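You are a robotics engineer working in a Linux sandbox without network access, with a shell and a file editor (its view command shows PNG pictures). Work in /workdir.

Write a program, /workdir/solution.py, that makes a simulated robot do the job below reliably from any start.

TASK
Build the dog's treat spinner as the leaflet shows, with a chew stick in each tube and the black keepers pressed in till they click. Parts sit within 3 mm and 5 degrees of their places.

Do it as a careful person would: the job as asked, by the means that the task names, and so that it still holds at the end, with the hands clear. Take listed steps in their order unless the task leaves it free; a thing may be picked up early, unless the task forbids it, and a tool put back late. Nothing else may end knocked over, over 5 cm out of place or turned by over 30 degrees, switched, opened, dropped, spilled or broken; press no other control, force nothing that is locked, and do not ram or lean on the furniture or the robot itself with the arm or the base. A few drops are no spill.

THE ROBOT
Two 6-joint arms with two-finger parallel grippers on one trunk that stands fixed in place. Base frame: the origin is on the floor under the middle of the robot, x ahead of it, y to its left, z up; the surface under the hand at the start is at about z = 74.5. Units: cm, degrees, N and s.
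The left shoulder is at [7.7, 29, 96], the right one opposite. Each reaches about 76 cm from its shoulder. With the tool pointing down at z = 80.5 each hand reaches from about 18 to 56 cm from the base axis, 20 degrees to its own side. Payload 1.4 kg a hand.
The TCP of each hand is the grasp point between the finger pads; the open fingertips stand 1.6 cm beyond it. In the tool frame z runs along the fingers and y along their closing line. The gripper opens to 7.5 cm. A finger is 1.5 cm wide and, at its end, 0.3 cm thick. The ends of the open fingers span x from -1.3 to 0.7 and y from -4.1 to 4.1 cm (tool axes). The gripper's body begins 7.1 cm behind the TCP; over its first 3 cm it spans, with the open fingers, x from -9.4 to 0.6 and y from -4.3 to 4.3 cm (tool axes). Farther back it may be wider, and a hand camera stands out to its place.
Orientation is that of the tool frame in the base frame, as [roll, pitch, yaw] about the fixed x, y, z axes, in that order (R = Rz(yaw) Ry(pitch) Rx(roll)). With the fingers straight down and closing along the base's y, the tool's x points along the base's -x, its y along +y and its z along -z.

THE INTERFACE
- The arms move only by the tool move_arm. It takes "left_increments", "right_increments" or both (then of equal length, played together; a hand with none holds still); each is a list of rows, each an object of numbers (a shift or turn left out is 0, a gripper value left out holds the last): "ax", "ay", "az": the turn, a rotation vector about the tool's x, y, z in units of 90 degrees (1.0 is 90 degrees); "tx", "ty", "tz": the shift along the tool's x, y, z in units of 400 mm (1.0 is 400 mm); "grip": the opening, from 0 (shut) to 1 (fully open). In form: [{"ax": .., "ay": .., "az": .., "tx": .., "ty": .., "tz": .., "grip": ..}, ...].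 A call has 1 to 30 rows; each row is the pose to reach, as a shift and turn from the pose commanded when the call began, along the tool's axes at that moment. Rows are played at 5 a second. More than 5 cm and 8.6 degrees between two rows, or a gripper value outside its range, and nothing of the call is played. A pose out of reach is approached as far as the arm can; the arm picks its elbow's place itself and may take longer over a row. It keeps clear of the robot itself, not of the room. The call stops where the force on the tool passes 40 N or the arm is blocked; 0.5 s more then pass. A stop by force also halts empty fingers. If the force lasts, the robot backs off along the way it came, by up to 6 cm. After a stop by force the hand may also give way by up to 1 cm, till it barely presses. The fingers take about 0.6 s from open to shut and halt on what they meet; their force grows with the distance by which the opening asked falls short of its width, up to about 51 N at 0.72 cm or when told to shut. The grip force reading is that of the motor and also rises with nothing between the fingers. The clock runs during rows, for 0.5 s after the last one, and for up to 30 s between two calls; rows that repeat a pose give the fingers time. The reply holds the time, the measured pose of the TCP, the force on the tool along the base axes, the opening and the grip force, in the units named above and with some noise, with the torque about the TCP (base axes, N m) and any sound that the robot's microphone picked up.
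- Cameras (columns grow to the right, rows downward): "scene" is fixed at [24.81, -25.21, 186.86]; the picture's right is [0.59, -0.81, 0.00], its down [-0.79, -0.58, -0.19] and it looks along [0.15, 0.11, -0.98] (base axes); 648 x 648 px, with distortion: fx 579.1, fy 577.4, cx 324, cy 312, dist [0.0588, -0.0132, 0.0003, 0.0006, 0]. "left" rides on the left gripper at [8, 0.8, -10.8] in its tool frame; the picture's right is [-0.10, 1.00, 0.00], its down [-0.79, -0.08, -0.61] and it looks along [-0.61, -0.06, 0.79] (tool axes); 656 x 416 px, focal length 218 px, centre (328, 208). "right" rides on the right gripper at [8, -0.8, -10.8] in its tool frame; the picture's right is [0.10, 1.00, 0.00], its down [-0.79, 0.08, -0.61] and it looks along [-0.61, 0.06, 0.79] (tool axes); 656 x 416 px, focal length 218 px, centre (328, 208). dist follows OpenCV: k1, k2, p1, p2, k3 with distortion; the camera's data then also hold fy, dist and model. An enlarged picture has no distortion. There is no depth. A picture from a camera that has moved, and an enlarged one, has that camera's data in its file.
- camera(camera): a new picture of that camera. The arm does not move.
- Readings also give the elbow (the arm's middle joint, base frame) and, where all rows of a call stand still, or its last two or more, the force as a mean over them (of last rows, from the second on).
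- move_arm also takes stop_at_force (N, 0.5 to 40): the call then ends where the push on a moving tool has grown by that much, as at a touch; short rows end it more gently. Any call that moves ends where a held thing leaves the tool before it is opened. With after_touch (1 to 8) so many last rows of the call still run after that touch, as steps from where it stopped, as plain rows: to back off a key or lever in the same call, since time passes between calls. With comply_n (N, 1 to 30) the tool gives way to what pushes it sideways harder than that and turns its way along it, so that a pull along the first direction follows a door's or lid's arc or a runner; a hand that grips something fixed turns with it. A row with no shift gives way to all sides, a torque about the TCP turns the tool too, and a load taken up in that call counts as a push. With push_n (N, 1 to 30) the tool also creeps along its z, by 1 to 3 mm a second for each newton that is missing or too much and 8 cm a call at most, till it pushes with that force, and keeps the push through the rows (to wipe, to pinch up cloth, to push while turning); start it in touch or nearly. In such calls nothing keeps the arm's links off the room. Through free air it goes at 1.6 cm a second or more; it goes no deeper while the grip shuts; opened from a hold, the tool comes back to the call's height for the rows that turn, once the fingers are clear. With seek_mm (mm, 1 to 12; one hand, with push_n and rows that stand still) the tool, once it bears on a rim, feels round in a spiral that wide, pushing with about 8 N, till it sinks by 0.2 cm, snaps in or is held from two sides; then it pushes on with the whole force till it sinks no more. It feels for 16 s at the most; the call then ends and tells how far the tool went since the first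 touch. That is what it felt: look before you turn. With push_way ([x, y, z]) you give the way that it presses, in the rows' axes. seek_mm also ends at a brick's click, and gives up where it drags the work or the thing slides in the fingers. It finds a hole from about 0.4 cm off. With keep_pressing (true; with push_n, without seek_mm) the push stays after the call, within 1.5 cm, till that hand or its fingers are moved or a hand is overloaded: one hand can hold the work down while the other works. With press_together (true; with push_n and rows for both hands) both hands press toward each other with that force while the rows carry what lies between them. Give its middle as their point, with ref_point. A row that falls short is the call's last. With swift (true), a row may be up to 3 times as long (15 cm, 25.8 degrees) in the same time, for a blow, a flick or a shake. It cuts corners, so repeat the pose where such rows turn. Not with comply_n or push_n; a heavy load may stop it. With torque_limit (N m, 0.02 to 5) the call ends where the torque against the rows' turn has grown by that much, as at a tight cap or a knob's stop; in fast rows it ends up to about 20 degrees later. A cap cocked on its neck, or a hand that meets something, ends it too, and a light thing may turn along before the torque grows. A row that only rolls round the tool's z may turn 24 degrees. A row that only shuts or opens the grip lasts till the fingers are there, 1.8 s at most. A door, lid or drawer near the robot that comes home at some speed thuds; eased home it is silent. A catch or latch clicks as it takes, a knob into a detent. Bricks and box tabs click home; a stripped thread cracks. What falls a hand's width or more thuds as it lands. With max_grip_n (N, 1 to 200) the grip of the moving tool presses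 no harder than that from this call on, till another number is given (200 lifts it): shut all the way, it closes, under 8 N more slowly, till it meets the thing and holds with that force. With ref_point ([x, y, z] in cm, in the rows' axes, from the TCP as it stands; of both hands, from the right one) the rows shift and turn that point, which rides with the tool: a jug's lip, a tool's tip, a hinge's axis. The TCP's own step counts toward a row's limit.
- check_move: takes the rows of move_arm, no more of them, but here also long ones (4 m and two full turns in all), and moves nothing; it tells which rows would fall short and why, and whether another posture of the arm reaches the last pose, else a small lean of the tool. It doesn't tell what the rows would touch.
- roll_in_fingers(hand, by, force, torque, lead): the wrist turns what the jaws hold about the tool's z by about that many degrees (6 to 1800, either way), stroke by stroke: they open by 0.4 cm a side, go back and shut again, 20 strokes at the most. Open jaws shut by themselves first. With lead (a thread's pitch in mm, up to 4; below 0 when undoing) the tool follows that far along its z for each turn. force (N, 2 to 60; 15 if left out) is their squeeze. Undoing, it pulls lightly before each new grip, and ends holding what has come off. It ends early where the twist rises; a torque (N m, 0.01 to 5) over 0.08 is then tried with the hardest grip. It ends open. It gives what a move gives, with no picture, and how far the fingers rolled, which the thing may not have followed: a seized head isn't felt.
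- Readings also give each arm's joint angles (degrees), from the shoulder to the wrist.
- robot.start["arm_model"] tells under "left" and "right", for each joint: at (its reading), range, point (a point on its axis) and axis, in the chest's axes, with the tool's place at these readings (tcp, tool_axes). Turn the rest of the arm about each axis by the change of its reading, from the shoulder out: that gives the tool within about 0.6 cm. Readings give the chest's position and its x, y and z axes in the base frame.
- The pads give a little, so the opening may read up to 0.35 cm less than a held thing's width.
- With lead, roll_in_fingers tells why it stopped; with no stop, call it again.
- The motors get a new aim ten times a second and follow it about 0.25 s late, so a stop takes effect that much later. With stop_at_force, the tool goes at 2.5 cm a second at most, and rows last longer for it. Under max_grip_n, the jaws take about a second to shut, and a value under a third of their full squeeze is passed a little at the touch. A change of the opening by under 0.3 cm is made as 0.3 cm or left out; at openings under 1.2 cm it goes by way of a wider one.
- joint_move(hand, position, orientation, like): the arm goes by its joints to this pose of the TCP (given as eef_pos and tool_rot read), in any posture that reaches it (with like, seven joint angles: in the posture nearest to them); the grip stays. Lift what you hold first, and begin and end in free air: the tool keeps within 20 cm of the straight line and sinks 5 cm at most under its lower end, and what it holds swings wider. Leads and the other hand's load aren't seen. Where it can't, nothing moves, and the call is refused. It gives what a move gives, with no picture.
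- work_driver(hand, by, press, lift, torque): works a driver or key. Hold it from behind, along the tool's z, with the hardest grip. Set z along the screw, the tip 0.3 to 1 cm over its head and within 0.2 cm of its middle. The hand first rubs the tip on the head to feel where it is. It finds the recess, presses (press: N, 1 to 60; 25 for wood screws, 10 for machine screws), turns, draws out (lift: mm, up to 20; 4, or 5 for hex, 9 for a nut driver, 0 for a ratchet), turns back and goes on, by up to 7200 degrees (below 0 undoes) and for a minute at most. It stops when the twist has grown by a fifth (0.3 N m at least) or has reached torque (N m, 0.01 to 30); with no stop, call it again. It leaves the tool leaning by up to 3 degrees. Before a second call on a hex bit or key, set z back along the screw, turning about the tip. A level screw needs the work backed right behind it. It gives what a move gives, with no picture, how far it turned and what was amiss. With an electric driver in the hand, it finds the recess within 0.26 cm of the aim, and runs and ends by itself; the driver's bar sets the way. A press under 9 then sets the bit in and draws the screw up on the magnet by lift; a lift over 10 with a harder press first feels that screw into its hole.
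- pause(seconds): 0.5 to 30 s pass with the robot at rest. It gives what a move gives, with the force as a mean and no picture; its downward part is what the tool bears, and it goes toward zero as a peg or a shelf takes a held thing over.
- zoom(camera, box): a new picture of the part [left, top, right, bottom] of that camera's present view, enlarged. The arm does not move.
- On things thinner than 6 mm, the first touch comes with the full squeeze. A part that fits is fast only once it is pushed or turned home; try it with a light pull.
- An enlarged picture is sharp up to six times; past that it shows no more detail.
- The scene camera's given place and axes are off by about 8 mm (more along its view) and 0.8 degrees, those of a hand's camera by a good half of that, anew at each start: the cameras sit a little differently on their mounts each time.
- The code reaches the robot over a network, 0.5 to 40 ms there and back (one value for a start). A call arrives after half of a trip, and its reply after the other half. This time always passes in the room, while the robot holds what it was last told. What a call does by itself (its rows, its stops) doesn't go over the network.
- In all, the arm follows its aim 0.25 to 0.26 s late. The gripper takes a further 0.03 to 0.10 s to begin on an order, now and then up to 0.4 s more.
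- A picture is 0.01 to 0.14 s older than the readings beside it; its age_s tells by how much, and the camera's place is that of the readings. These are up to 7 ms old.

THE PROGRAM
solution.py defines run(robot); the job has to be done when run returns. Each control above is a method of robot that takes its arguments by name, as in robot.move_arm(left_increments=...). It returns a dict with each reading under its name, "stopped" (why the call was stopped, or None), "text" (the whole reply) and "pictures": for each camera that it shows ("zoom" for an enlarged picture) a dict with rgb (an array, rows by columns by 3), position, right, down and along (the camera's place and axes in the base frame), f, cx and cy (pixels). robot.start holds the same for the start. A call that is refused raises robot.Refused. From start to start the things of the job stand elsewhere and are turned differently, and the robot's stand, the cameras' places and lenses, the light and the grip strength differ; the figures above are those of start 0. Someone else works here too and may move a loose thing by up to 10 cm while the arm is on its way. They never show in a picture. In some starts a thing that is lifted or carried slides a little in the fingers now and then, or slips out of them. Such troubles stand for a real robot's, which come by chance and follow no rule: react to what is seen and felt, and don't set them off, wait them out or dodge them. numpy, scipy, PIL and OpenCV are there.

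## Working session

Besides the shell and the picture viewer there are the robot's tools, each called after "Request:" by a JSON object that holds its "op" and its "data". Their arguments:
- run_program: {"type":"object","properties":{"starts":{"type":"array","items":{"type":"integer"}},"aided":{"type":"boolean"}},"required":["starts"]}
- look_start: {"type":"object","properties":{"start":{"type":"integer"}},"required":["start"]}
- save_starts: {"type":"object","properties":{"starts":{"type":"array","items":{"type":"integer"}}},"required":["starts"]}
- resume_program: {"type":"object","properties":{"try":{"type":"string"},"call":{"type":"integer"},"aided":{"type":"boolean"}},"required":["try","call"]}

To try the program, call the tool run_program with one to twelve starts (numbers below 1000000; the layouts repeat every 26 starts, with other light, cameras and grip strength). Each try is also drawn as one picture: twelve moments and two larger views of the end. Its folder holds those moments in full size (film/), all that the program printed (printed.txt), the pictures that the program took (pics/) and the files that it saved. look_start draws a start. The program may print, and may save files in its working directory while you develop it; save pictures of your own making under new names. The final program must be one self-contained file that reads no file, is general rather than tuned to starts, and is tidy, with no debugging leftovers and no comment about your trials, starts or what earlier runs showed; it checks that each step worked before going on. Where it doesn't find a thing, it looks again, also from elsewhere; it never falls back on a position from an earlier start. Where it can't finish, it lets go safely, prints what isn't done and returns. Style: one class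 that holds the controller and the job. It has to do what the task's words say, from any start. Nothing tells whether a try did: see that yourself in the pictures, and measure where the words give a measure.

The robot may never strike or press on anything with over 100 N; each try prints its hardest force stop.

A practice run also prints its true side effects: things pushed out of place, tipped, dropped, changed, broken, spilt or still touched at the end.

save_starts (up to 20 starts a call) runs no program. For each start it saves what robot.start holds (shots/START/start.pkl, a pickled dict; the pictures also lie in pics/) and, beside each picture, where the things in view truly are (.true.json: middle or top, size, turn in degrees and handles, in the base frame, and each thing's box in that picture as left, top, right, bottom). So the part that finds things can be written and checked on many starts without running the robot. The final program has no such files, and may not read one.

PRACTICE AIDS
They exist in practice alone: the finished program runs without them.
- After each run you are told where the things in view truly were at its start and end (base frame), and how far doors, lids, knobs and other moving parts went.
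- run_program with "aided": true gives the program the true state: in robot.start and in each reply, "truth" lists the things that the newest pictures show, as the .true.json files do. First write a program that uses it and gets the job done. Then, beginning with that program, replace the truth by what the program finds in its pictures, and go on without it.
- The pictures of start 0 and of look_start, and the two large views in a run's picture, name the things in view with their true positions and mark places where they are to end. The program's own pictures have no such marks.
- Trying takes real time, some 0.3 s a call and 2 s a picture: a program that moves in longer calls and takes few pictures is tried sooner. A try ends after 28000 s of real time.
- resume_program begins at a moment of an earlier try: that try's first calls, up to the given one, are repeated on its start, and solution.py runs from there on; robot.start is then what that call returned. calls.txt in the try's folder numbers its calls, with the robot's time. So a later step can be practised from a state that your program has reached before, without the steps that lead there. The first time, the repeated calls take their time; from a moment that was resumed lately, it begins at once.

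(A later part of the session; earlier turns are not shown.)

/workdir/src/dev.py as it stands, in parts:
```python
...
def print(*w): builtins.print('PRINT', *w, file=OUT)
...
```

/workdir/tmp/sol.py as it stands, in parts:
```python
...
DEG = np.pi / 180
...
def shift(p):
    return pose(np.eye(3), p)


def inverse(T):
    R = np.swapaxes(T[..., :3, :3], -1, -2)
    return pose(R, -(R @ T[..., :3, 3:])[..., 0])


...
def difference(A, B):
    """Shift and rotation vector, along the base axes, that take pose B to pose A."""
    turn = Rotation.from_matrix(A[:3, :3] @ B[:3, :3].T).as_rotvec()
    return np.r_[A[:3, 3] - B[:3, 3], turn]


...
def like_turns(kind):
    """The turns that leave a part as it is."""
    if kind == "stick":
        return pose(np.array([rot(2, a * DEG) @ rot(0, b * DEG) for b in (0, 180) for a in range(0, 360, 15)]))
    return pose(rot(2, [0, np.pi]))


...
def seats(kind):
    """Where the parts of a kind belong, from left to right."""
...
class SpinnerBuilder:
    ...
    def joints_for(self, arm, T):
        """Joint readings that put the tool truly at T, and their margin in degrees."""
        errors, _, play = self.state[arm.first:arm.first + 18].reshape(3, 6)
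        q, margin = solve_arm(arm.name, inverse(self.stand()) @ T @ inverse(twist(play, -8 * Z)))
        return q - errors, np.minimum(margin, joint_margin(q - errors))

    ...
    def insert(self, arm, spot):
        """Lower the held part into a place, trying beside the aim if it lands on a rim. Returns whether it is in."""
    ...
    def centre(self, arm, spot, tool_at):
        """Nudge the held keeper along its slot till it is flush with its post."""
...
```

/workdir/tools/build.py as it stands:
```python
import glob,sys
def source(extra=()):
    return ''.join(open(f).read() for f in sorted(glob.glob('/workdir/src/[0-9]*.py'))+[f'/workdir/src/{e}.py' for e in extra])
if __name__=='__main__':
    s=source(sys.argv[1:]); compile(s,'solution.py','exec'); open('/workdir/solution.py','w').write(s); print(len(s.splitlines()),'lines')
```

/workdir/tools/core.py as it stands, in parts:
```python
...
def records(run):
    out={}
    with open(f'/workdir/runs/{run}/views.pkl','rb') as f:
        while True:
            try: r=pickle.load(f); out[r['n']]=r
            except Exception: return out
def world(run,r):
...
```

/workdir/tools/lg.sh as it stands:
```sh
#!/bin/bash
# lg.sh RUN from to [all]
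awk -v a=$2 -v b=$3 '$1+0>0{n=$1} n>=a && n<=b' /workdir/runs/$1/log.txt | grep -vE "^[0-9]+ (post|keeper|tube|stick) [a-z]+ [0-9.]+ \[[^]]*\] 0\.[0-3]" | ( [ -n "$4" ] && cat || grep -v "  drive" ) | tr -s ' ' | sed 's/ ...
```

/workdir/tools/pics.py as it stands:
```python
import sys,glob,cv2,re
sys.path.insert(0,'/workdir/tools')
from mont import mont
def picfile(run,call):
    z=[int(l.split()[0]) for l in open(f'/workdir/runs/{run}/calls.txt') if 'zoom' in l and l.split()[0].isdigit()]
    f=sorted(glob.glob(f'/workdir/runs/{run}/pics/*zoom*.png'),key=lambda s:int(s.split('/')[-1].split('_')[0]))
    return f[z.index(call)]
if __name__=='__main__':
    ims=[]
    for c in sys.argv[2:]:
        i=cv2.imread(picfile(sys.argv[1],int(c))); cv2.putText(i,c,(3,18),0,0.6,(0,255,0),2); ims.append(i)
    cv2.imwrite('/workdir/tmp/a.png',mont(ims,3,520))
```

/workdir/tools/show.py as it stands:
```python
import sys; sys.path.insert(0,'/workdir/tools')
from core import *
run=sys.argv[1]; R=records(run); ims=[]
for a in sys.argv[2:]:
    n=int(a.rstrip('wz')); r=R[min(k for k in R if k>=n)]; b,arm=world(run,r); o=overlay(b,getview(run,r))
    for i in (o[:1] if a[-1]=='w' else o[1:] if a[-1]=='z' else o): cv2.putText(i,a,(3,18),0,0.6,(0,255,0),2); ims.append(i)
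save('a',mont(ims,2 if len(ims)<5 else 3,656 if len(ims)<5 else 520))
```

```bash
cd /workdir && tools/lg.sh 019_start19 495 800 | grep -vE "track|sink|EXTRA" | cut -c1-140 | head -150
```

```text
495 PLAN keeper right 23.9 1.8 [-12.51 20.76 1.58] z [0.76 0.02 -0.64] x [-0.64 0.01 -0.76] [[-1.9 0. 0.9]]
503 grip 0 1.69 53.1 F [1.4 2.2 1.3]
506 hold [0.77 0.82] 0.53 [0.02 0.01 -0.11 0.14 -0.58 -0.09]
506 hold [0.77 0.82] 0.74 [-0.2 -0.01 0.38 -0.46 1.62 -0.61]
506 put True [0.06 -9.32 13.2] [0. 0. 1.] tool z [0.78 -0.01 -0.62]
509 hold [0.87 0.89] 0.74 [0.01 -0. -0.01 -0.13 -0.16 -0.04]
512 hold [0.88 0.92] 0.73 [0. -0. 0. -0.05 0.17 -0.11]
521 hold [0.88 0.9] 0.71 [-0.01 -0. 0.01 -0.01 -0.15 -0.03]
530 hold [0.86 0.92] 0.74 [-0. -0. -0. -0.02 -0.1 -0.04]
537 hold [0.87 0.87] 0.71 [0.05 0.02 0.01 -0.18 -1.51 -0.13]
537 centre 0.1
540 hold [0.86 0.91] 0.72 [0. 0. -0. -0.06 -0.01 0.]
540 centre 0.02
540 in [0.26 0.02 0.16 0.12 -0.98 0.29]
541 press 0 [0.07 0.07 -0.06] [-1.3 -1.3 -0.1] 0
542 press 2 [0.04 0.04 -0.1] [2.1 1.2 1.8] 0
543 press 5 [-0.15 -0.01 -0.25] [-0.4 0.1 3.5] 0
544 press 8 [-0.21 0.14 -0.39] [3.2 1.7 7.1] 0
545 press 11 [-0.33 -0.01 -0.65] [0.8 0.3 9.5] 0
546 press 14 [-0.39 0.1 -0.88] [1.6 1. 14.6] 0
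547 press 17 [-0.57 -0.02 -1.26] [1.8 0.1 18.5] 0
548 press 20 [-0.79 -0.07 -1.76] [1.7 1.5 20.8] 0
550 grip 2.69 2.68 0.0 F [-1.4 -1.1 -0.9]
553 PLAN keeper right 14.9 1.8 [0.46 -9.32 13.24] z [0.65 -0.01 -0.76] x [-0.76 0.02 -0.65] [[1.9 0. 0.9]]
560 grip 0 1.69 53.2 F [-1.5 -1.5 -0.4]
563 hold [0.86 0.91] 0.85 [0.03 0.01 -0.05 0.2 0.76 0.07]
563 put True [0.09 -9.34 13.2] [0. 0. 1.] tool z [0.65 0. -0.76]
566 hold [0.87 0.91] 0.84 [0.02 -0. -0.03 0.17 0.1 0.04]
569 hold [0.87 0.91] 0.85 [0.01 0. -0.01 0.02 0.06 -0.02]
576 hold [0.86 0.9] 0.79 [0. -0.01 0. -0.09 0.07 0.02]
576 centre -0.0
576 in [0.15 -0. 0.19 0.29 -0.19 0.09]
577 press 0 [0.04 0.06 -0.02] [-2.3 -0.8 1.7] 0
578 press 2 [-0.16 0.05 -0.1] [-3.7 -2. 2.6] 0
579 press 5 [-0.18 -0.06 -0.16] [2.5 0.7 6.7] 0
580 press 8 [-0.25 0.02 -0.26] [0.3 0.1 9.1] 0
581 press 11 [-0.31 -0.06 -0.38] [1.6 1.4 10.7] 0
582 press 14 [-0.43 -0.17 -0.52] [1.3 0.6 14.] 0
583 press 17 [-0.45 -0.16 -0.73] [0.5 -0.1 14.9] 1
585 grip 3.19 3.17 0.0 F [-0.5 -0.3 -0.4]
590 INSPECT keeper True [0.92 0.94] [-0. -0.03 0.03 0.13 0.47 0.33]
590 PLAN keeper right 43.6 4.0 [-13.48 1.87 0.86] z [0.05 0.33 -0.94] x [-0.1 -0.94 -0.33] [[0. 0.5 0.5]]
596 grip 0 3.93 52.6 F [1. 1.2 -0.1]
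599 hold [0.91 0.89] 0.91 [-0.09 -0.01 -0.09 -0.11 -0.2 0.39]
599 put False [-14.5 -7. 0.9] [-0.5 0.87 0.] tool z [-0.17 0.29 -0.94]
602 hold [0.84 0.93] 0.91 [0.03 -0.01 -0.06 0.01 -0.54 0.03]
605 hold [0.79 0.93] 0.91 [0.03 -0. -0.04 0.08 -0.24 -0.04]
608 grip 6.0 6.01 0.1 F [1.3 0.6 -0.1]
611 PLAN keeper left 42.3 4.0 [-14.46 -7.2 0.9] z [0.39 -0.66 -0.64] x [-0.32 0.55 -0.77] [[0. 0.5 1.]]
619 grip 0 3.87 53.0 F [-0.5 0.9 -0.9]
622 hold [0.81 0.81] 0.73 [0.07 0.01 -0.03 0.02 -4.67 0.03]
622 put False [-12.5 31.75 1.3] [0. 0. 1.] tool z [-0. -0.7 -0.71]
626 hold [0.97 0.82] 0.71 [0.02 0. 0.07 -0.08 2.09 0.23]
629 hold [0.97 0.] 0.86 [0.02 0.01 -0. 0. 1.54 -0.09]
635 hold [0.97 0.] 0.76 [-0.01 -0. -0. -0.04 -0.76 -0.]
635 in [0.06 -0.03 0.49 0.24 0.39 0.34]
636 grip 5.970000000000001 5.98 0.0 F [0.2 -0.7 -0.6]
639 PLAN keeper left 24.5 1.8 [-12.54 31.85 1.51] z [0.73 -0.03 -0.68] x [-0.68 -0.02 -0.73] [[-1.9 0. 0.9]]
646 grip 0 1.69 53.2 F [-0.4 0.8 0.3]
649 hold [0.87 0.83] 0.86 [-0.03 -0. 0.05 0.36 -1.07 -0.45]
649 put True [0.11 -3.23 13.2] [0. 0. 1.] tool z [0.75 0.01 -0.66]
652 hold [0.89 0.76] 0.87 [-0.02 -0. 0.05 0.36 -0.12 -0.1]
656 grip 3.79 3.77 0.0 F [0.9 0.5 -0.1]
659 PLAN keeper left 27.7 1.8 [-12.65 31.77 1.34] z [0.75 -0.02 -0.66] x [-0.66 0.02 -0.75] [[-1.6 0. 1.15]]
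665 grip 0 1.69 53.3 F [-0.7 -0.3 0.1]
668 hold [0.88 0.82] 0.86 [-0.03 -0.01 -0. 0.3 -0.9 -0.4]
671 grip 3.79 3.77 0.0 F [0.6 0. 0.7]
674 PLAN keeper left 30.6 1.8 [-12.67 31.73 1.38] z [0.75 -0.04 -0.66] x [-0.66 0.01 -0.75] [[-1.9 0. 0.9]]
680 grip 0 1.69 53.1 F [-0.8 0.4 0.5]
683 hold [0.92 0.79] 0.77 [0.03 0.02 0. 0.18 0.98 -0.22]
683 put True [0.04 -3.15 13.2] [0. 0. 1.] tool z [0.78 0.01 -0.63]
686 hold [0.89 0.86] 0.88 [0.01 0. 0.04 0.06 -1.33 -0.18]
689 hold [0.89 0.86] 0.86 [-0.01 -0. 0.02 0.05 0.01 0.01]
696 hold [0.89 0.86] 0.8 [-0.01 0. 0.01 -0.06 -0.02 0.08]
696 centre 0.05
696 in [0.13 0.05 0.29 0.14 -0.34 0.36]
697 press 0 [0.01 0.01 -0.08] [-2.9 2.6 -0.6] 1
698 press 2 [-0.06 0. -0.16] [1.6 -2.9 3.9] 1
699 press 5 [-0.22 -0.04 -0.37] [-3.8 3.5 3.4] 1
700 press 8 [-0.31 -0.08 -0.52] [-2.1 1.5 7.6] 1
701 press 11 [-0.41 0.01 -0.73] [2.3 -2. 13.4] 1
702 press 14 [-0.52 0.02 -0.96] [0.1 -0.7 17.6] 1
703 press 17 [-0.65 0.11 -1.36] [-1.9 1.1 18.8] 1
704 press 20 [-0.72 0.16 -1.51] [-0.1 -0.3 24.3] 1
705 press 23 [-0.93 0.15 -2.1] [0.8 -1.7 24.] 1
707 grip 2.39 2.39 0.1 F [-2.2 2.6 0.1]
710 PLAN keeper right 13.4 1.8 [0.21 -3.16 13.32] z [0.64 0.01 -0.77] x [-0.77 -0. -0.64] [[-1.6 0. 1.15]]
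717 grip 0 1.69 52.8 F [-0.5 -0.7 0.2]
720 hold [0.93 0.83] 0.84 [-0.02 -0. -0.04 -0.12 0.2 -0.27]
720 put True [0. -3.18 13.2] [0. 0. 1.] tool z [0.65 -0. -0.76]
723 hold [0.93 0.84] 0.84 [0.01 0. -0. -0.04 0.08 -0.17]
726 hold [0.93 0.84] 0.84 [0. 0. -0.01 -0.02 -0.02 -0.03]
733 hold [0.92 0.85] 0.77 [0.01 -0. -0.01 -0.06 0.03 0.02]
733 centre 0.02
733 in [0.16 0.02 0.2 0.05 -0.27 0.13]
734 press 0 [0.03 0.02 -0.04] [-1.9 -1.1 -0.4] 1
735 press 2 [-0.15 -0.13 -0.08] [4.3 2.9 4.9] 1
736 press 5 [-0.21 -0.04 -0.24] [-0.4 -0.7 7.7] 1
737 press 8 [-0.26 -0.1 -0.36] [1.7 1.7 10.] 1
738 press 11 [-0.46 -0.15 -0.55] [-0.4 -0.8 9.4] 1
739 press 14 [-0.56 -0.17 -0.76] [-1.8 0.2 13.9] 1
740 press 17 [-0.69 -0.25 -1.01] [-1.3 -0.7 18.] 1
741 press 20 [-0.78 -0.32 -1.29] [-2.3 -0.4 22.8] 1
742 press 23 [-0.98 -0.28 -1.8] [1.7 1.6 23.9] 1
744 grip 2.39 2.39 0.0 F [-0.6 -0.3 -1.2]
747 PLAN keeper right 16.3 1.8 [0.09 -3.25 13.32] z [0.63 -0. -0.77] x [-0.77 0. -0.63] [[-1.9 0. 0.9]]
753 grip 0 1.69 52.9 F [-0.4 -0.4 -1.]
756 hold [0.93 0.75] 0.83 [0.05 0.03 0.02 -0.19 0.5 -0.42]
756 put True [0.01 -3.19 13.2] [0. 0. 1.] tool z [0.65 -0. -0.76]
759 hold [0.92 0.76] 0.79 [0. 0. -0. -0.17 0.06 -0.3]
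762 hold [0.93 0.77] 0.83 [-0.01 -0. 0.01 -0.15 -0.01 -0.13]
769 hold [0.92 0.85] 0.75 [0. -0. -0. -0.13 0.02 0.]
769 centre -0.01
769 in [0.13 -0.01 0.2 -0.05 -0.48 -0.03]
770 press 0 [0.11 -0.03 -0.01] [0.3 0.1 3.] 1
771 press 2 [-0.12 -0.05 -0.07] [2.3 1.1 5.2] 1
772 press 5 [-0.26 0.01 -0.17] [1.9 -0.6 4.8] 1
773 press 8 [-0.28 -0.05 -0.37] [0.7 1. 10.6] 1
774 press 11 [-0.49 -0.08 -0.58] [0.3 0.7 11.9] 1
775 press 14 [-0.6 0.01 -0.76] [-0.2 0.7 17.2] 1
776 press 17 [-0.76 -0.12 -1.08] [-0.6 0. 18.7] 1
777 press 20 [-0.82 -0.27 -1.32] [-2.2 -1.5 23.4] 1
778 press 23 [-0.94 -0.25 -1.85] [-0.3 -0.2 24.1] 1
780 grip 2.69 2.68 0.1 F [-0.2 1.4 0.3]
783 PLAN keeper right 19.5 1.8 [0.02 -3.2 13.36] z [0.64 -0. -0.77] x [-0.77 -0. -0.64] [[-1.6 0. 1.15]]
790 grip 0 1.69 52.7 F [-3. -1.5 0.6]
793 hold [0.92 0.8] 0.85 [-0.11 -0.01 -0.02 -0.14 1.43 0.59]
793 put True [0. -3.19 13.2] [0. 0. 1.] tool z [0.66 -0. -0.75]
796 hold [0.92 0.8] 0.86 [-0.01 -0. 0.01 -0.12 0. 0.2]
799 hold [0.93 0.82] 0.85 [0. 0. -0. 0.03 -0.01 0.14]
```

```bash
cd /workdir && cat tmp/tk.py; cat tools/presses.py; python3 tools/presses.py 019_start2; python3 tools/presses.py 019_start19
```

```text
import sys; sys.path.insert(0,'/workdir/tools')
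from core import *
np.set_printoptions(precision=2,suppress=True)
run=sys.argv[1]; R=records(run)
for n in map(int,sys.argv[2:]):
    r=R[max(k for k in R if k<=n)]; held=[p for p in r['parts'] if p[4]][0]
    c=np.r_[centre(int(run.split('start')[1])%26),75.3]
    T=r['truth']; out=[]
    for t in T:
        d=np.array(t['centre'])-c
        if t['name']=='spinner base' or (abs(d[1]-held[2][1,3])<3.5 and abs(d[0])<1.5 and 'board' not in t['name']): out.append(f"{t['name'][-5:]}{d} t{t.get('tilt')} y{t.get('turn')}")
    print(n,'est base',r['state'][4:7]*[1,1,57],'held',held[2][:3,3],*out)
print(T[0], [t for t in T if 'keeper' in t['name']][0])
import sys,glob,re
for pat in sys.argv[1:]:
 for d in sorted(glob.glob(f'/workdir/runs/{pat}*')):
    L=[l for l in open(d+'/log.txt').read().splitlines() if '  drive' not in l]; last={}; cur=None
    for l in L:
        w=l.split()
        if len(w)<2: continue
        if w[1]=='press' and cur is None: cur=[d[-11:].split('/')[-1],w[0],re.sub(r'\[0\. 0\. 1\.\] tool z|.*True','',last['put']),'w'+last['PLAN'].split()[5],last['in'].split(' ',2)[2]]; snap=False
        if cur and 'snap' in l: snap=True
        if cur and w[1] in('INSPECT','PLAN') or cur and w[0]=='PRINT':
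            print(re.sub(r' +',' ',' '.join(cur+['SNAP' if snap else 'NO',last['press'].split(' ',2)[2], '->', l[l.rfind('['):][:20] if w[1]=='INSPECT' else l[:70]]))); cur=None
        last[w[1]]=l
019_start2 522 [-0.05 -9.31 13.2 ] [ 0.01 0.98 -0.2 ] w4.0 [-0.04 -0. 0.15 -0.66 -0.63 -0.18] SNAP 14 [-0. -0.09 -0.72] [-0.9 1.5 14.5] 1 -> [-0.05 0.01 0.02 
019_start2 583 [-0.01 -3.2 13.2 ] [ 0.72 -0. -0.69] w1.8 [ 0.08 -0.01 0.14 0. -0.08 0. ] SNAP 17 [-0.89 0.16 -1.17] [ 0. -0.1 17.7] 2 -> [-0.02 -0.01 0.03 
019_start2 666 [ 0.05 2.98 13.2 ] [ 0.58 0. -0.81] w1.8 [ 0.07 -0. 0.14 -0.04 -0.23 -0.22] SNAP 17 [-0.62 0.19 -0.87] [-0.6 -0.2 16.7] 3 -> [ 0.03 -0. -0.01 
019_start2 747 [ 0.02 9.26 13.2 ] [ 0.62 -0. -0.79] w1.8 [ 0.03 -0.05 0.14 0.25 -0.29 -0.26] SNAP 14 [-0.54 0.15 -0.74] [ 0. -0.6 13.6] 4 -> [-0.09 0.03 -0.04 -
019_start21 576 [ 0.03 -9.33 13.2 ] [ 0.58 -0.01 -0.82] w1.8 [ 0.07 0.02 0.15 0.23 -0.19 0.31] SNAP 14 [-0.57 -0. -0.78] [ 0.5 0.1 18.4] 1 -> [ 0.01 0.02 -0. 
019_start21 663 [ 0.04 -3.14 13.2 ] [ 0.58 -0. -0.82] w1.8 [ 0.09 -0.04 0.11 -0.03 0.03 0.21] SNAP 17 [-0.49 -0.04 -0.85] [-0.8 -0.7 16.1] 2 -> [ 0.05 -0.02 -0.03 -
019_start21 779 [-0.01 3.13 13.2 ] [ 0.57 0. -0.82] w1.8 [ 0.24 -0. 0.18 0.26 -0.35 -0.06] NO 23 [-1.06 -0.15 -1.71] [ 0.4 0.9 25.9] 2 -> 792 PLAN keeper right 16.1 1.8 [ 0.19 3.08 13.22] z [ 0.64 -0. -0.7
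019_start21 816 [-0.02 3.07 13.2 ] [ 0.65 0. -0.76] w1.8 [ 0.06 0.05 0.22 -0.02 -0.27 0.13] SNAP 17 [-0.69 -0.05 -1.06] [ 0.4 0.9 16.9] 3 -> [-0.05 0.01 -0.04 
019_start21 924 [ 0.09 9.26 13.2 ] [-0. -0.86 -0.5 ] w4.0 [-0.03 -0.04 0.16 -0.23 -0.07 -0.12] SNAP 14 [-0.01 0.09 -0.91] [ 0.6 0.8 16.6] 4 -> [ 0.03 -0.03 -0.04 -
019_start24 591 [ 0.01 -9.3 13.2 ] [-0. 0.98 -0.19] w4.0 [ 0. -0.01 0.15 0.63 -0.28 0.36] SNAP 14 [ 0.04 -0.11 -0.85] [-3. 0.8 13.6] 1 -> [-0.05 0.01 0.05 
019_start24 665 [ 0.1 -3.17 13.2 ] [ 0.67 -0. -0.74] w1.8 [ 0.24 0.04 0.27 0.09 -0.06 -0.03] SNAP 14 [-0.69 0.18 -0.89] [-2.8 1.5 13.7] 2 -> [-0.06 -0.02 0.07 
019_start24 769 [ 0.13 2.93 13.2 ] [ 0.55 0. -0.83] w1.8 [ 0.33 -0.02 -0.03 0.03 -0.76 -0.02] NO 20 [-0.71 0.07 -1.24] [-0.3 0.9 24.2] 2 -> 781 PLAN keeper left 22.9 1.8 [ 0.27 3.08 13.16] z [ 0.72 -0.01 -0.7 
019_start24 804 [-0. 3.08 13.2 ] [ 0.72 -0.01 -0.69] w1.8 [ 0.08 -0.01 0.2 -0.27 -0.46 -0.45] SNAP 17 [-0.38 0.04 -0.91] [ 1.1 -0.4 16.8] 3 -> [-0.02 0.06 0.03 
019_start24 907 [ 0.09 9.14 13.2 ] [ 0.53 0. -0.85] w1.8 [ 0.05 -0.02 0.25 -0.26 -0.24 -0.29] NO 23 [-1.05 0.2 -1.4 ] [ 0.7 -1.6 23.5] 3 -> 920 PLAN keeper left 10.6 1.8 [-0.29 9.31 13.42] z [ 0.59 -0. -0.81
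019_start24 943 [-0.03 9.33 13.2 ] [ 0.61 -0. -0.79] w1.8 [ 0.04 -0.03 0.24 0.18 -0.4 -0.06] NO 23 [-1.05 0.21 -1.66] [ 1.1 -0.7 22.4] 3 -> 956 PLAN keeper left 12.8 1.8 [-0.01 9.42 13.34] z [ 0.57 0.01 -0.82
019_start24 988 [-0.01 9.38 13.2 ] [ 0.58 0. -0.81] w1.8 [ 0.14 -0.01 0.21 -0.36 -0.6 0.04] SNAP 14 [-0.72 0.08 -0.7 ] [ 0.4 -1. 16.4] 4 -> [-0.13 0.01 0.03 
019_start19 541 [ 0.06 -9.32 13.2 ] [ 0.78 -0.01 -0.62] w1.8 [ 0.26 0.02 0.16 0.12 -0.98 0.29] NO 20 [-0.79 -0.07 -1.76] [ 1.7 1.5 20.8] 0 -> 553 PLAN keeper right 14.9 1.8 [ 0.46 -9.32 13.24] z [ 0.65 -0.01 -0.7
019_start19 577 [ 0.09 -9.34 13.2 ] [ 0.65 0. -0.76] w1.8 [ 0.15 -0. 0.19 0.29 -0.19 0.09] SNAP 17 [-0.45 -0.16 -0.73] [ 0.5 -0.1 14.9] 1 -> [-0. -0.03 0.03 
019_start19 697 [ 0.04 -3.15 13.2 ] [ 0.78 0.01 -0.63] w1.8 [ 0.13 0.05 0.29 0.14 -0.34 0.36] NO 23 [-0.93 0.15 -2.1 ] [ 0.8 -1.7 24. ] 1 -> 710 PLAN keeper right 13.4 1.8 [ 0.21 -3.16 13.32] z [ 0.64 0.01 -0.7
019_start19 734 [ 0. -3.18 13.2 ] [ 0.65 -0. -0.76] w1.8 [ 0.16 0.02 0.2 0.05 -0.27 0.13] NO 23 [-0.98 -0.28 -1.8 ] [ 1.7 1.6 23.9] 1 -> 747 PLAN keeper right 16.3 1.8 [ 0.09 -3.25 13.32] z [ 0.63 -0. -0.7
019_start19 770 [ 0.01 -3.19 13.2 ] [ 0.65 -0. -0.76] w1.8 [ 0.13 -0.01 0.2 -0.05 -0.48 -0.03] NO 23 [-0.94 -0.25 -1.85] [-0.3 -0.2 24.1] 1 -> 783 PLAN keeper right 19.5 1.8 [ 0.02 -3.2 13.36] z [ 0.64 -0. -0.7
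019_start19 807 [ 0. -3.19 13.2 ] [ 0.66 -0. -0.75] w1.8 [ 0.14 0.03 0.21 0.2 -0.54 0.28] SNAP 14 [-0.62 -0.17 -0.75] [ 1.4 0.6 16.6] 2 -> [ 0.04 -0.03 0.05 
019_start19 879 [ 0.01 3.05 13.2 ] [ 0.65 0.01 -0.76] w1.8 [ 0.04 -0. 0.15 -0.19 -0.44 -0.28] SNAP 14 [-0.6 0.06 -0.76] [ 2.2 -0.8 15.8] 3 -> [-0.02 0. 0. 
019_start19 1026 [-0.03 9.29 13.2 ] [ 0.56 0.01 -0.83] w1.8 [ 0.21 0.02 0.2 0.13 -0.33 0.18] SNAP 17 [-0.74 0.14 -0.92] [-0.5 0.8 17.7] 4 -> [-0.04 0.03 0.01 -
```

```bash
cd /workdir && cat > tmp/tk.py <<'E'
import sys; sys.path.insert(0,'/workdir/tools')
from core import *
np.set_printoptions(precision=2,suppress=True)
run=sys.argv[1]; R=records(run)
for n in map(int,sys.argv[2:]):
    r=R[max(k for k in R if k<=n)]; held=[p for p in r['parts'] if p[0]=='keeper' and p[3] is None and p[2][2,3]>12][0]
    c=np.r_[centre(int(run.split('start')[1])%26),75.3]
    T=r['truth']; out=[]
    for t in T:
        d=np.array(t['centre'])-c
        if t['name']=='spinner base' or (abs(d[1]-held[2][1,3])<1.5 and abs(d[0])<1.5 and 'board' not in t['name']): out.append(f"{t['name'][-4:]}{d} t{t.get('tilt')} y{t.get('turn')}")
    print(n,'est base',r['state'][4:7]*[1,1,57],'held' if held[4] else 'free',held[2][:3,3],(difference(held[2],np.eye(4))[3:5]*57).round(0) if held[2][0,0]>0 else '',*out)
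E
python3 tmp/tk.py 019_start19 540 553 576 696 710 733 747 769 783 806; python3 tmp/tk.py 019_start24 768 781 803 906 920 942 956 987;  python3 tmp/tk.py 019_start21 778 792 815;  python3 tools/show.py 019_start19 540z 553z 696z 710z 733z 747z
```

```text
540 est base [ 0.2  -0.06 -0.09] held [ 0.45 -9.35 13.36] [ 0. -1.] post[-0.1 -9.3  6.8] t1 yNone eper[-0.3 -9.3 13.4] t1 yNone base[0.  0.  1.1] t0 yNone
553 est base [ 0.13 -0.04 -0.24] free [ 0.42 -9.25 13.26] [ 0. -1.] post[ 0.  -9.3  6.8] t0 yNone eper[-0.1 -9.3 13.3] t0 yNone base[0.  0.  1.1] t0 yNone
576 est base [ 0.11 -0.03 -0.14] held [ 0.24 -9.33 13.39] [ 0. -0.] post[ 0.1 -9.3  6.8] t1 yNone eper[ 0.1 -9.3 13.4] t1 yNone base[0.  0.  1.1] t0 yNone
696 est base [ 0.04 -0.08  0.21] held [ 0.16 -3.14 13.49] [ 0. -0.] post[ 0.1 -3.1  6.8] t0 yNone eper[ 0.1 -3.1 13.5] t1 yNone base[0.  0.  1.1] t0 yNone
710 est base [ 0.05 -0.07 -0.01] free [ 0.18 -3.06 13.34] [ 0. -0.] post[ 0.  -3.1  6.8] t0 yNone eper[ 0.  -3.1 13.3] t0 yNone base[0.  0.  1.1] t0 yNone
733 est base [ 0.03 -0.09  0.03] held [ 0.2  -3.17 13.4 ] [-0. -0.] post[ 0.1 -3.1  6.8] t1 yNone eper[ 0.2 -3.1 13.4] t1 yNone base[0.  0.  1.1] t0 yNone
747 est base [ 0.   -0.1  -0.14] free [ 0.16 -3.24 13.27] [-0.  0.] post[ 0.  -3.1  6.8] t0 yNone eper[ 0.  -3.2 13.3] t0 yNone base[0.  0.  1.1] t0 yNone
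769 est base [ 0.04 -0.08  0.12] held [ 0.17 -3.19 13.41] [-0. -0.] post[ 0.1 -3.1  6.8] t1 yNone eper[ 0.2 -3.1 13.4] t1 yNone base[0.  0.  1.1] t0 yNone
783 est base [ 0.02 -0.1  -0.05] free [ 0.06 -3.28 13.31] [-0. -0.] post[ 0.  -3.1  6.8] t0 yNone eper[ 0.1 -3.1 13.3] t0 yNone base[0.  0.  1.1] t0 yNone
806 est base [ 0.03 -0.08  0.02] held [ 0.18 -3.15 13.41] [ 0. -1.] post[ 0.1 -3.1  6.8] t1 yNone eper[ 0.2 -3.1 13.4] t1 yNone base[0.  0.  1.1] t0 yNone
768 est base [-0.01 -0.05  0.09] held [ 0.31  3.03 13.17] [-0. -1.] post[0.  3.1 6.8] t0 yNone eper[-0.1  3.1 13.3] t0 yNone base[0.  0.  1.1] t0 yNone
781 est base [-0.   -0.02  0.15] free [ 0.29  3.04 13.06] [-0. -1.] post[0.  3.1 6.8] t0 yNone eper[ 0.   3.1 13.3] t0 yNone base[0.  0.  1.1] t0 yNone
803 est base [ 0.02 -0.05  0.06] held [ 0.09  3.03 13.4 ] [-0. -1.] post[0.1 3.1 6.8] t1 yNone eper[ 0.1  3.1 13.4] t1 yNone base[0.  0.  1.1] t0 yNone
906 est base [0.   0.   0.29] held [ 0.    9.28 13.46] [-0. -0.] post[0.1 9.3 6.8] t1 yNone eper[ 0.2  9.3 13.4] t2 yNone base[0.  0.  1.1] t0 yNone
920 est base [0.   0.   0.27] free [-0.19  9.31 13.31] [-0. -0.] post[0.  9.3 6.8] t0 yNone eper[ 0.   9.3 13.3] t0 yNone base[0.  0.  1.1] t0 yNone
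942 est base [0.01 0.02 0.3 ] held [ 0.    9.28 13.44] [ 0. -0.] post[0.1 9.3 6.8] t1 yNone eper[ 0.1  9.3 13.4] t1 yNone base[0.  0.  1.1] t0 yNone
956 est base [0.03 0.09 0.27] free [-0.03  9.25 13.34] [ 0. -1.] post[0.  9.3 6.8] t0 yNone eper[ 0.   9.3 13.3] t0 yNone base[0.  0.  1.1] t0 yNone
987 est base [ 0.01 -0.02  0.26] held [ 0.12  9.27 13.4 ] [-0. -1.] post[0.1 9.3 6.8] t1 yNone eper[ 0.2  9.3 13.4] t2 yNone base[0.  0.  1.1] t0 yNone
778 est base [-0.01  0.01  0.21] held [ 0.23  3.11 13.38] [ 0. -0.] post[0.1 3.1 6.8] t1 yNone eper[ 0.3  3.1 13.4] t1 yNone base[0.  0.  1.1] t0 yNone
792 est base [ 0.02 -0.03  0.28] free [ 0.09  3.06 13.18] [-0.  0.] post[0.1 3.1 6.8] t0 yNone eper[ 0.1  3.1 13.3] t0 yNone base[0.  0.  1.1] t0 yNone
815 est base [ 0.   -0.02  0.35] held [ 0.04  3.11 13.43] [-0. -0.] post[0.1 3.1 6.8] t0 yNone eper[ 0.1  3.1 13.5] t1 yNone base[0.  0.  1.1] t0 yNone
```

View /workdir/tmp/a.png

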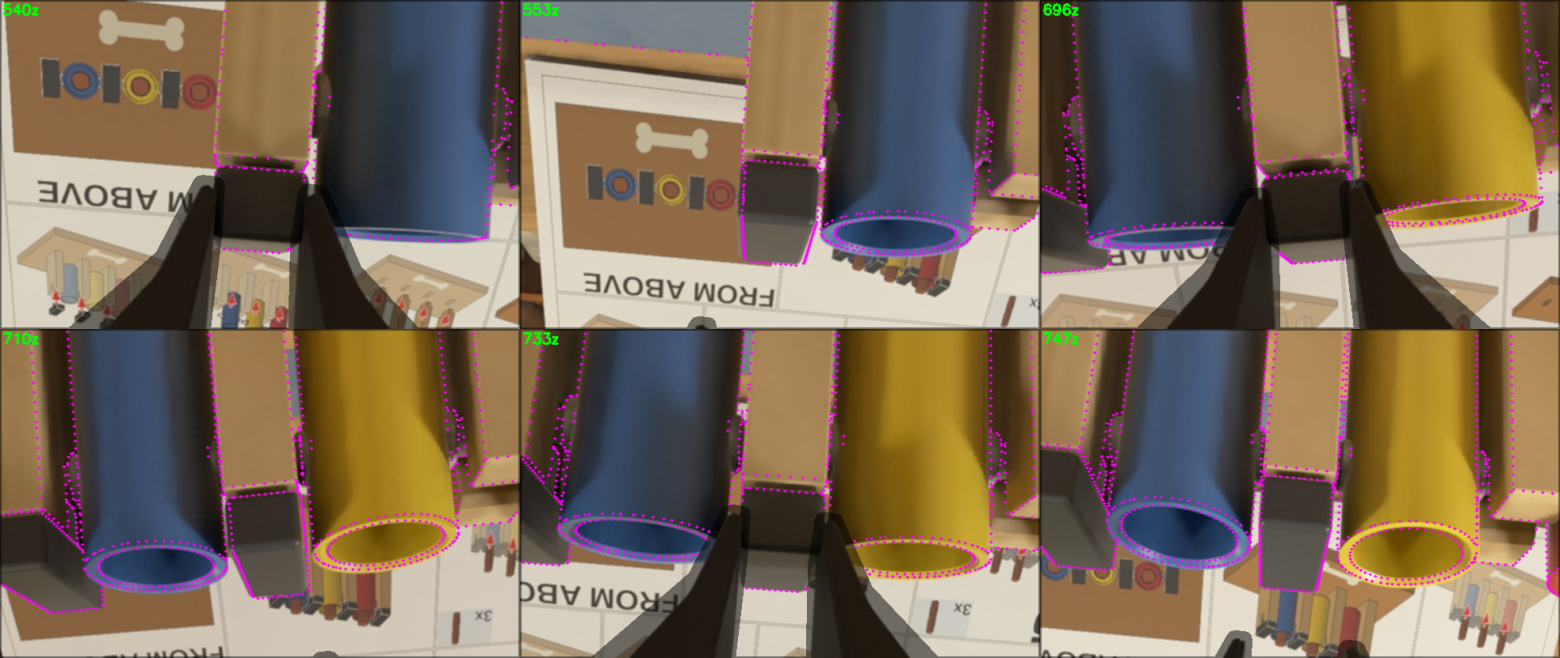

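```bash
cd /workdir && tools/lg.sh 019_start21 222 336 1 | grep -vE "track|EXTRA" | cut -c1-150 | awk 'NR<26 || !/drive/' | head -90; echo; tools/lg.sh 019_start24 232 388 | grep -vE "track|EXTRA" | cut -c1-120 | head -60
```

```text
222 INSPECT post True [0.84 0.91] [-0.04 0.03 -0. -0.04 -0.25 -0.04]
222 PLAN post left 6.1 4.0 [2.82 18.19 0.9] z [0.58 0.28 -0.76] x [-0.68 -0.35 -0.64] [[0. 0.4 0.]]
223 drive r 29 t384 [-29.33 -44.3 38.93] err [-0.12 0.02 -0.07 0.03 0.38 -0.03] F [1.2 -0.6 2.5]
224 drive l 27 t390 [2.18 17.92 5.89] err [-0.03 -0.04 0.32 -0.37 0.16 0.05] F [-3.5 1.1 0.3]
227 drive l 2 t391 [2.24 17.9 5.81] err [-0. -0.08 0.28 -0.4 -0.19 -0.09] F [-1.4 1.4 -0.7]
228 drive l 4 t393 [2.29 17.83 2.3] err [0.03 -0.11 0.26 -0.39 -0.2 -0.08] F [0.7 -0.9 0.7]
229 grip 0 3.91 49.5 F [2.3 -0.7 1.5]
230 drive l 4 t396 [2.13 17.95 5.39] err [-0.1 -0.04 -0.17 0.11 0.41 -0.04] F [-0.4 0.5 -2.4]
232 hold [0.95 0.9] 0.84 [0.19 0.06 -0.06 -1.02 -1.26 0.02]
232 put True [-0.01 9.28 6.8] [0. 0. 1.] tool z [0.02 -0.78 -0.63]
233 drive l 30 t403 [0.28 10.68 10.65] err [0.09 -0. -0.19 0.39 0.27 0.32] F [1.7 -1.1 -1.4]
235 hold [0. 0.83] 0.91 [0.07 -0.03 0.02 0.95 0.78 -0.18]
236 drive l 2 t406 [0.26 10.64 11.] err [0.05 0.02 -0.01 0.13 0.03 0.08] F [-2.9 0.1 -1.2]
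237 drive l 24 t412 [2.06 17.78 5.62] err [-0.11 -0.07 0.07 -0.24 0.17 -0.03] F [0.3 0.2 -0.1]
238 drive l 8 t414 [2.27 17.82 3.02] err [0. -0.12 0.79 -0.02 -0.11 -0.68] F [-1.5 0.3 6.5]
239 grip 6.01 6.02 0.0 F [-1.1 0.2 -1.]
240 drive l 4 t416 [2.1 17.84 5.83] err [-0.07 -0.02 -0.19 0.08 0.16 0.04] F [-1. -0.1 -1.4]
242 PLAN post left 10.1 4.0 [2.73 17.98 1.8] z [0.56 0.27 -0.78] x [-0.71 -0.34 -0.62] [[0. 0.4 4.2]]
243 drive l 6 t419 [-1.5 16. 7.23] err [-0.05 0.08 -0.12 0.24 0.06 0.08] F [5.5 -3.2 -1.1]
246 drive l 2 t421 [-1.41 15.97 7.22] err [0.03 0.03 -0.06 0.23 -0.01 0.1] F [-0.5 0.7 0.2]
247 drive l 4 t423 [-1.52 15.97 3.94] err [-0.04 0.06 0.15 0.1 -0.08 0.14] F [-3. 1.8 0.9]
248 grip 0 3.91 50.0 F [-0.1 0.3 0.7]
249 drive l 4 t426 [-1.59 15.91 7.15] err [-0.12 0. -0.15 0.12 0.37 -0.03] F [-1.2 1.7 -1.4]
251 hold [0.96 0.93] 0.63 [0.02 0.01 -0.02 -0.6 -0.23 0.35]
251 hold [0.96 0.93] 0.9 [0.29 -0.04 0.07 0.41 0.09 0.26]
251 put False [-5.49 10.49 3.1] [-0.87 0.5 0.] tool z [0.67 -0.38 -0.64]
254 hold [0.96 0.87] 0.91 [-0.02 -0.01 0.03 -0.02 -0.07 0.17]
257 hold [0.86 0.87] 0.9 [0.01 -0.01 -0. 0.04 0.02 -0.02]
259 sink 0.08 0 [-0.11 0.08 0.11] [-0.5 0.5 0.]
260 grip 6.01 6.02 0.1 F [-1.1 1.5 0.8]
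263 PLAN post left 5.2 4.0 [-5.6 10.53 3.04] z [0.56 -0.32 -0.76] x [-0.66 0.38 -0.65] [[0. 0.4 0.]]
269 grip 0 3.91 50.3 F [-0.9 -0.1 2.]
272 hold [0.88 0.87] 0.89 [0.14 -0.02 0.07 0.28 -0.02 0.34]
272 put True [-0.01 9.23 6.8] [0. 0. 1.] tool z [-0.01 -0.77 -0.64]
276 hold [0. 0.84] 0.93 [0. 0.01 0.01 -0.07 0.14 -0.22]
281 grip 6.01 6.0 0.0 F [-1.3 0.7 0.6]
284 PLAN post left 5.5 4.0 [-5.55 10.87 3.07] z [0.44 -0.26 -0.86] x [-0.75 0.43 -0.51] [[0. 0.4 5.4]]
290 grip 0 3.91 50.3 F [0.3 0.6 0.2]
293 hold [0.96 0.88] 0.92 [0.08 -0.06 0.21 0.19 0.27 0.52]
293 put True [0.09 9.14 6.8] [0. 0. 1.] tool z [-0.01 -0.86 -0.5]
297 hold [0.94 0.91] 0.93 [0.05 0. -0.03 0.32 0.06 -0.09]
302 grip 6.01 6.02 0.1 F [0.6 -0.8 0.5]
305 PLAN post left 6.1 4.0 [-5.34 11.06 3.08] z [0.43 -0.26 -0.87] x [-0.74 0.44 -0.5] [[0. 0.4 3.]]
311 grip 0 3.91 49.7 F [-0.4 -0.1 0.4]
314 hold [0.96 0.86] 0.84 [0.01 -0.03 0.19 0.15 0.22 0.53]
314 put True [0.06 9.18 6.8] [0. 0. 1.] tool z [-0. -0.86 -0.5]
317 hold [0.91 0.9] 0.86 [-0.01 -0. 0.03 0.08 -0.09 -0.11]
321 hold [0.9 0.91] 0.88 [-0.03 0. 0.04 -0. -0.09 -0.12]
323 sink 1.15 0 [0.04 0. 1.33] [2.7 0.1 0.1]
324 sink 0.72 0 [0.02 -0.09 0.84] [7.1 -1.2 -2.4]
325 sink 0.28 0 [0.02 -0.02 0.41] [0.8 1. 0.3]
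326 sink -0.15 0 [0.05 -0.03 0.01] [-3. -0.1 0.]
327 sink -0.04 0 [0.06 -0.09 -0.03] [2.7 -0.1 0.3]
330 hold [0.92 0.94] 0.96 [0.02 0. -0.01 0.08 0.25 -0.03]
330 in [-0.01 0.07 -0.04 -0.47 -0.23 0.37]
331 grip 6.01 6.02 0.1 F [0.8 0. -0.5]
336 INSPECT post True [0.97 0.94] [0.03 -0. -0.02 -0.28 -0.1 0.1]
336 PLAN tube right 25.6 3.8 [-11.39 -47.94 0.95] z [0.23 0.17 -0.96] x [0.16 0.97 0.2] [[0. 0. 4.]]

232 PLAN post left 4.2 1.8 [-3.95 37.23 6.3] z [0.5 0. -0.87] x [-0.87 -0. -0.5] [[-1. 0. 1.5]]
239 grip 0 1.71 49.8 F [0.1 -0.3 0.4]
242 hold [0.96 0.66] 0.61 [-0.07 0.01 -0.05 -0.13 6.76 0.21]
242 hold [0.96 0.66] 0.83 [0.73 0. 1.59 -0.46 4.33 -0.74]
242 put True [-0.01 9.25 6.8] [0. 0. 1.] tool z [0.56 -0.01 -0.83]
245 hold [0.94 0.93] 0.73 [-0.04 -0.01 0.12 -0.21 0.66 0.41]
249 hold [0.96 0.94] 0.86 [-0.05 -0.02 0.02 0.06 1.75 0.23]
251 sink 1.15 0 [-0.07 0.01 1.43] [-0.6 0.1 5.8]
252 sink 0.72 0 [-0.04 0.1 1.32] [-0.9 -0.2 9.5]
253 sink 1.32 4 [-0.17 0.04 1.34] [-2.5 0.2 2.7]
254 sink 0.72 0 [-0.07 0.06 1.3] [-5.3 1.3 6.5]
255 sink 1.25 0 [0.12 0.04 1.53] [3.4 -0.7 1.6]
260 hold [0.96 0.95] 0.82 [0.04 0. 0. 0.26 -1.46 0.15]
262 sink 1.15 0 [-0.07 0.05 1.39] [-0.3 0.5 0.3]
263 sink 0.72 0 [-0.08 -0.04 1.] [0.8 1.2 0.7]
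264 sink 0.28 0 [-0.07 -0.01 0.7] [0.5 -1.1 7.3]
265 sink 0.7 4 [-0. -0.06 0.6] [-0.3 0.2 -1.]
266 sink 0.28 0 [0.09 -0.07 0.57] [-3.4 0.6 0.5]
267 sink -0.15 0 [0.11 -0.02 0.48] [-1.1 0.3 8.7]
268 sink 0.48 4 [0.09 -0.1 0.43] [3.8 0. 0.4]
269 sink -0.15 0 [0.27 -0.06 0.36] [-1.6 0. 6.6]
270 sink 0.31 0 [0.28 -0.08 0.54] [-1.4 0.5 -0.2]
273 hold [0.96 0.93] 0.88 [0.2 0.01 -0.08 0.07 1.8 0.01]
273 in [-0.1 0.04 0.51 -0.43 1.18 -0.05]
278 hold [0.95 0.93] 0.83 [0.01 0.02 -0.01 -0.21 -0.22 -0.09]
280 sink 1.15 0 [-0.05 0.11 1.42] [-4.8 1.6 3.3]
281 sink 0.72 0 [-0. 0.17 1.37] [-2. -0.4 9.6]
282 sink 1.37 4 [-0.21 0.09 1.4] [-2.5 -0.2 2.4]
283 sink 0.72 0 [-0.07 0.26 1.34] [-1.9 -0.6 9.8]
284 sink 1.29 0 [0.02 0.13 1.6] [-2.2 0.4 0.4]
289 hold [0.96 0.94] 0.81 [0.02 0.01 -0.03 -0.01 0.08 -0.]
291 sink 1.15 0 [0.04 0.15 1.41] [-3.8 1.2 2.1]
292 sink 0.72 0 [0.04 0.23 1.32] [-1.6 -0.3 10.3]
293 sink 1.32 4 [-0.08 0.11 1.37] [-2.2 1.1 1.9]
294 sink 0.72 0 [0.02 0.1 1.36] [-2.2 0.4 9.1]
295 sink 1.31 0 [0.09 0.17 1.49] [-0.1 0.3 0.6]
300 hold [0.95 0.95] 0.83 [-0. -0.01 0.02 -0.03 -0.03 0.24]
302 sink 1.15 0 [0.28 -0.17 1.52] [2.4 -1.2 3.7]
303 sink 1.52 4 [-0.15 -0.14 1.4] [-2.1 1. 1.5]
304 sink 1.15 0 [0.19 -0.11 1.45] [-5.7 2.3 1.5]
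305 sink 0.72 0 [0.19 -0.08 1.35] [-2.3 -1. 10.]
306 sink 1.35 4 [-0.11 -0.24 1.42] [-1.7 0.6 0.9]
307 sink 0.72 0 [0.26 -0.09 1.4] [-1.9 -0.9 4.7]
308 sink 1.35 0 [0.09 -0.16 1.72] [-2.7 0.3 0.1]
313 hold [0.95 0.94] 0.83 [-0. -0. 0. 0.03 0.22 0.04]
315 sink 1.15 0 [0.1 -0.05 1.6] [-3.2 0.9 5.]
316 sink 1.6 4 [-0.06 -0.02 1.62] [-0.1 0.8 2.8]
317 sink 1.15 0 [0.15 -0.11 1.68] [2.2 -1.2 4.8]
318 sink 1.63 0 [0.18 0.02 1.7] [-4.6 2. -0.5]
323 hold [0.96 0.94] 0.9 [0.02 -0. -0.04 -0.15 1.98 0.04]
325 sink 1.15 0 [0.15 0.07 1.38] [0.5 -0.5 -0.6]
326 sink 0.72 0 [-0.02 0.04 1.] [0.7 0.2 0.5]
327 sink 0.28 0 [0.03 0.02 0.72] [-0.4 -0.4 5.7]
328 sink 0.72 4 [-0.04 -0.09 0.71] [1.1 -0.9 0.2]
329 sink 0.28 0 [0.14 -0.08 0.71] [-0.7 -0.6 6.3]
330 sink 0.66 0 [0.13 -0.14 0.81] [-3.4 1.1 0.3]
335 hold [0.95 0.94] 0.84 [0.12 0.01 -0.03 0.02 -1.02 -0.16]
337 sink 1.15 0 [0.15 0.01 1.49] [-3.6 -0.6 6.7]
338 sink 1.49 4 [-0.23 0.02 1.42] [-2.8 1.4 3.7]
339 sink 1.15 0 [0.08 -0.05 1.53] [-2. 0. 6.6]
```

```bash
cd /workdir && cat > tmp/m.py <<'E'
import sys; sys.path.insert(0,'/workdir/tools')
from core import *
np.set_printoptions(precision=1,suppress=True,linewidth=200)
run='019_start21'; R=records(run)
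for n in (232,235,272,276,293,297,314,317,321):
    b,arm=world(run,R[n]); seat=b.seats['post'][0]
    best=None
    for L in like_turns('post'):
        T=shift([3.5*Z,0*Z])@seat.T@L@inverse(arm.hold); q,m=b.joints_for(arm,T)
        if best is None or m.min()>best[1].min(): best=q,m
    print(n,best[0]/DEG,best[1],b.state[7:13]/DEG,'q',arm.q/DEG)
E
python3 tmp/m.py | paste - -; python3 tools/show.py 019_start24 242 249z 273z
```

```text
232 [[-11.8  75.8 -59.7 -35.9 -48.1 107.4]	 [-11.8  77.8 -55.8 -41.8 -48.1 107.4]] [0.3 2.3] [-0.5  0.2 -0.9  6.  -0.1  1.6] q [-24.9  64.4 -41.3 -55.2  31.1  43.6]
235 [[-10.7  76.5 -59.5 -38.8 -49.3 108.6]	 [-10.7  78.8 -56.3 -44.3 -49.3 108.6]] [0.4 2. ] [-0.5  0.3 -1.   6.  -0.1  1.6] q [-11.6  73.2 -52.8 -42.  -48.7 109.1]
272 [[-12.4  72.2 -51.8 -41.3 -48.1 108.7]	 [-12.4  74.9 -49.2 -46.6 -48.1 108.7]] [4.3 5.6] [-0.5  0.2 -0.9  5.9 -0.   1.6] q [-30.   40.8  -0.2 -85.9   0.4  -0.8]
276 [[-10.9  83.8 -75.4 -27.6 -48.6 107.1]	 [-10.9  84.7 -69.5 -34.5 -48.6 107.1]] [-7.5 -4.5] [-0.5  0.2 -0.9  5.9 -0.   1.6] q [-12.2  72.3 -52.2 -40.6 -48.  108.4]
293 [[-11.4  67.3 -47.2 -45.4 -57.9 111.7]	 [-11.4  69.5 -43.7 -51.2 -57.9 111.7]] [4.8 4.8] [-0.5  0.2 -0.9  5.9 -0.   1.5] q [-29.5  36.    3.7 -74.9   0.   -1.5]
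297 [[-10.   73.7 -60.6 -36.4 -58.  109.9]	 [-10.   74.6 -54.5 -43.4 -58.  109.9]] [-0.2  2.9] [-0.5  0.3 -1.   6.   0.   1.5] q [-11.1  67.3 -48.  -43.7 -57.7 111.2]
314 [[-10.9  71.  -49.5 -46.5 -58.1 111.2]	 [-10.9  73.8 -47.1 -51.8 -58.1 111.2]] [5.4 5.4] [-0.5  0.3 -1.   6.   0.   1.4] q [-28.8  41.2  -5.4 -70.9  -0.9  -2.6]
317 [[ -9.8  74.6 -57.  -41.2 -58.  110.3]	 [ -9.8  76.9 -53.7 -46.8 -58.  110.3]] [1.6 3.2] [-0.5  0.3 -1.1  6.1  0.1  1.3] q [-10.9  71.6 -50.9 -45.4 -57.7 111.5]
321 [[ -9.4  76.4 -60.6 -39.2 -58.1 110. ]	 [ -9.4  78.3 -56.6 -45.1 -58.1 110. ]] [-0.3  1.7] [-0.6  0.4 -1.2  6.1  0.1  1.3] q [ -9.9  76.3 -57.4 -42.  -57.8 109.8]
```

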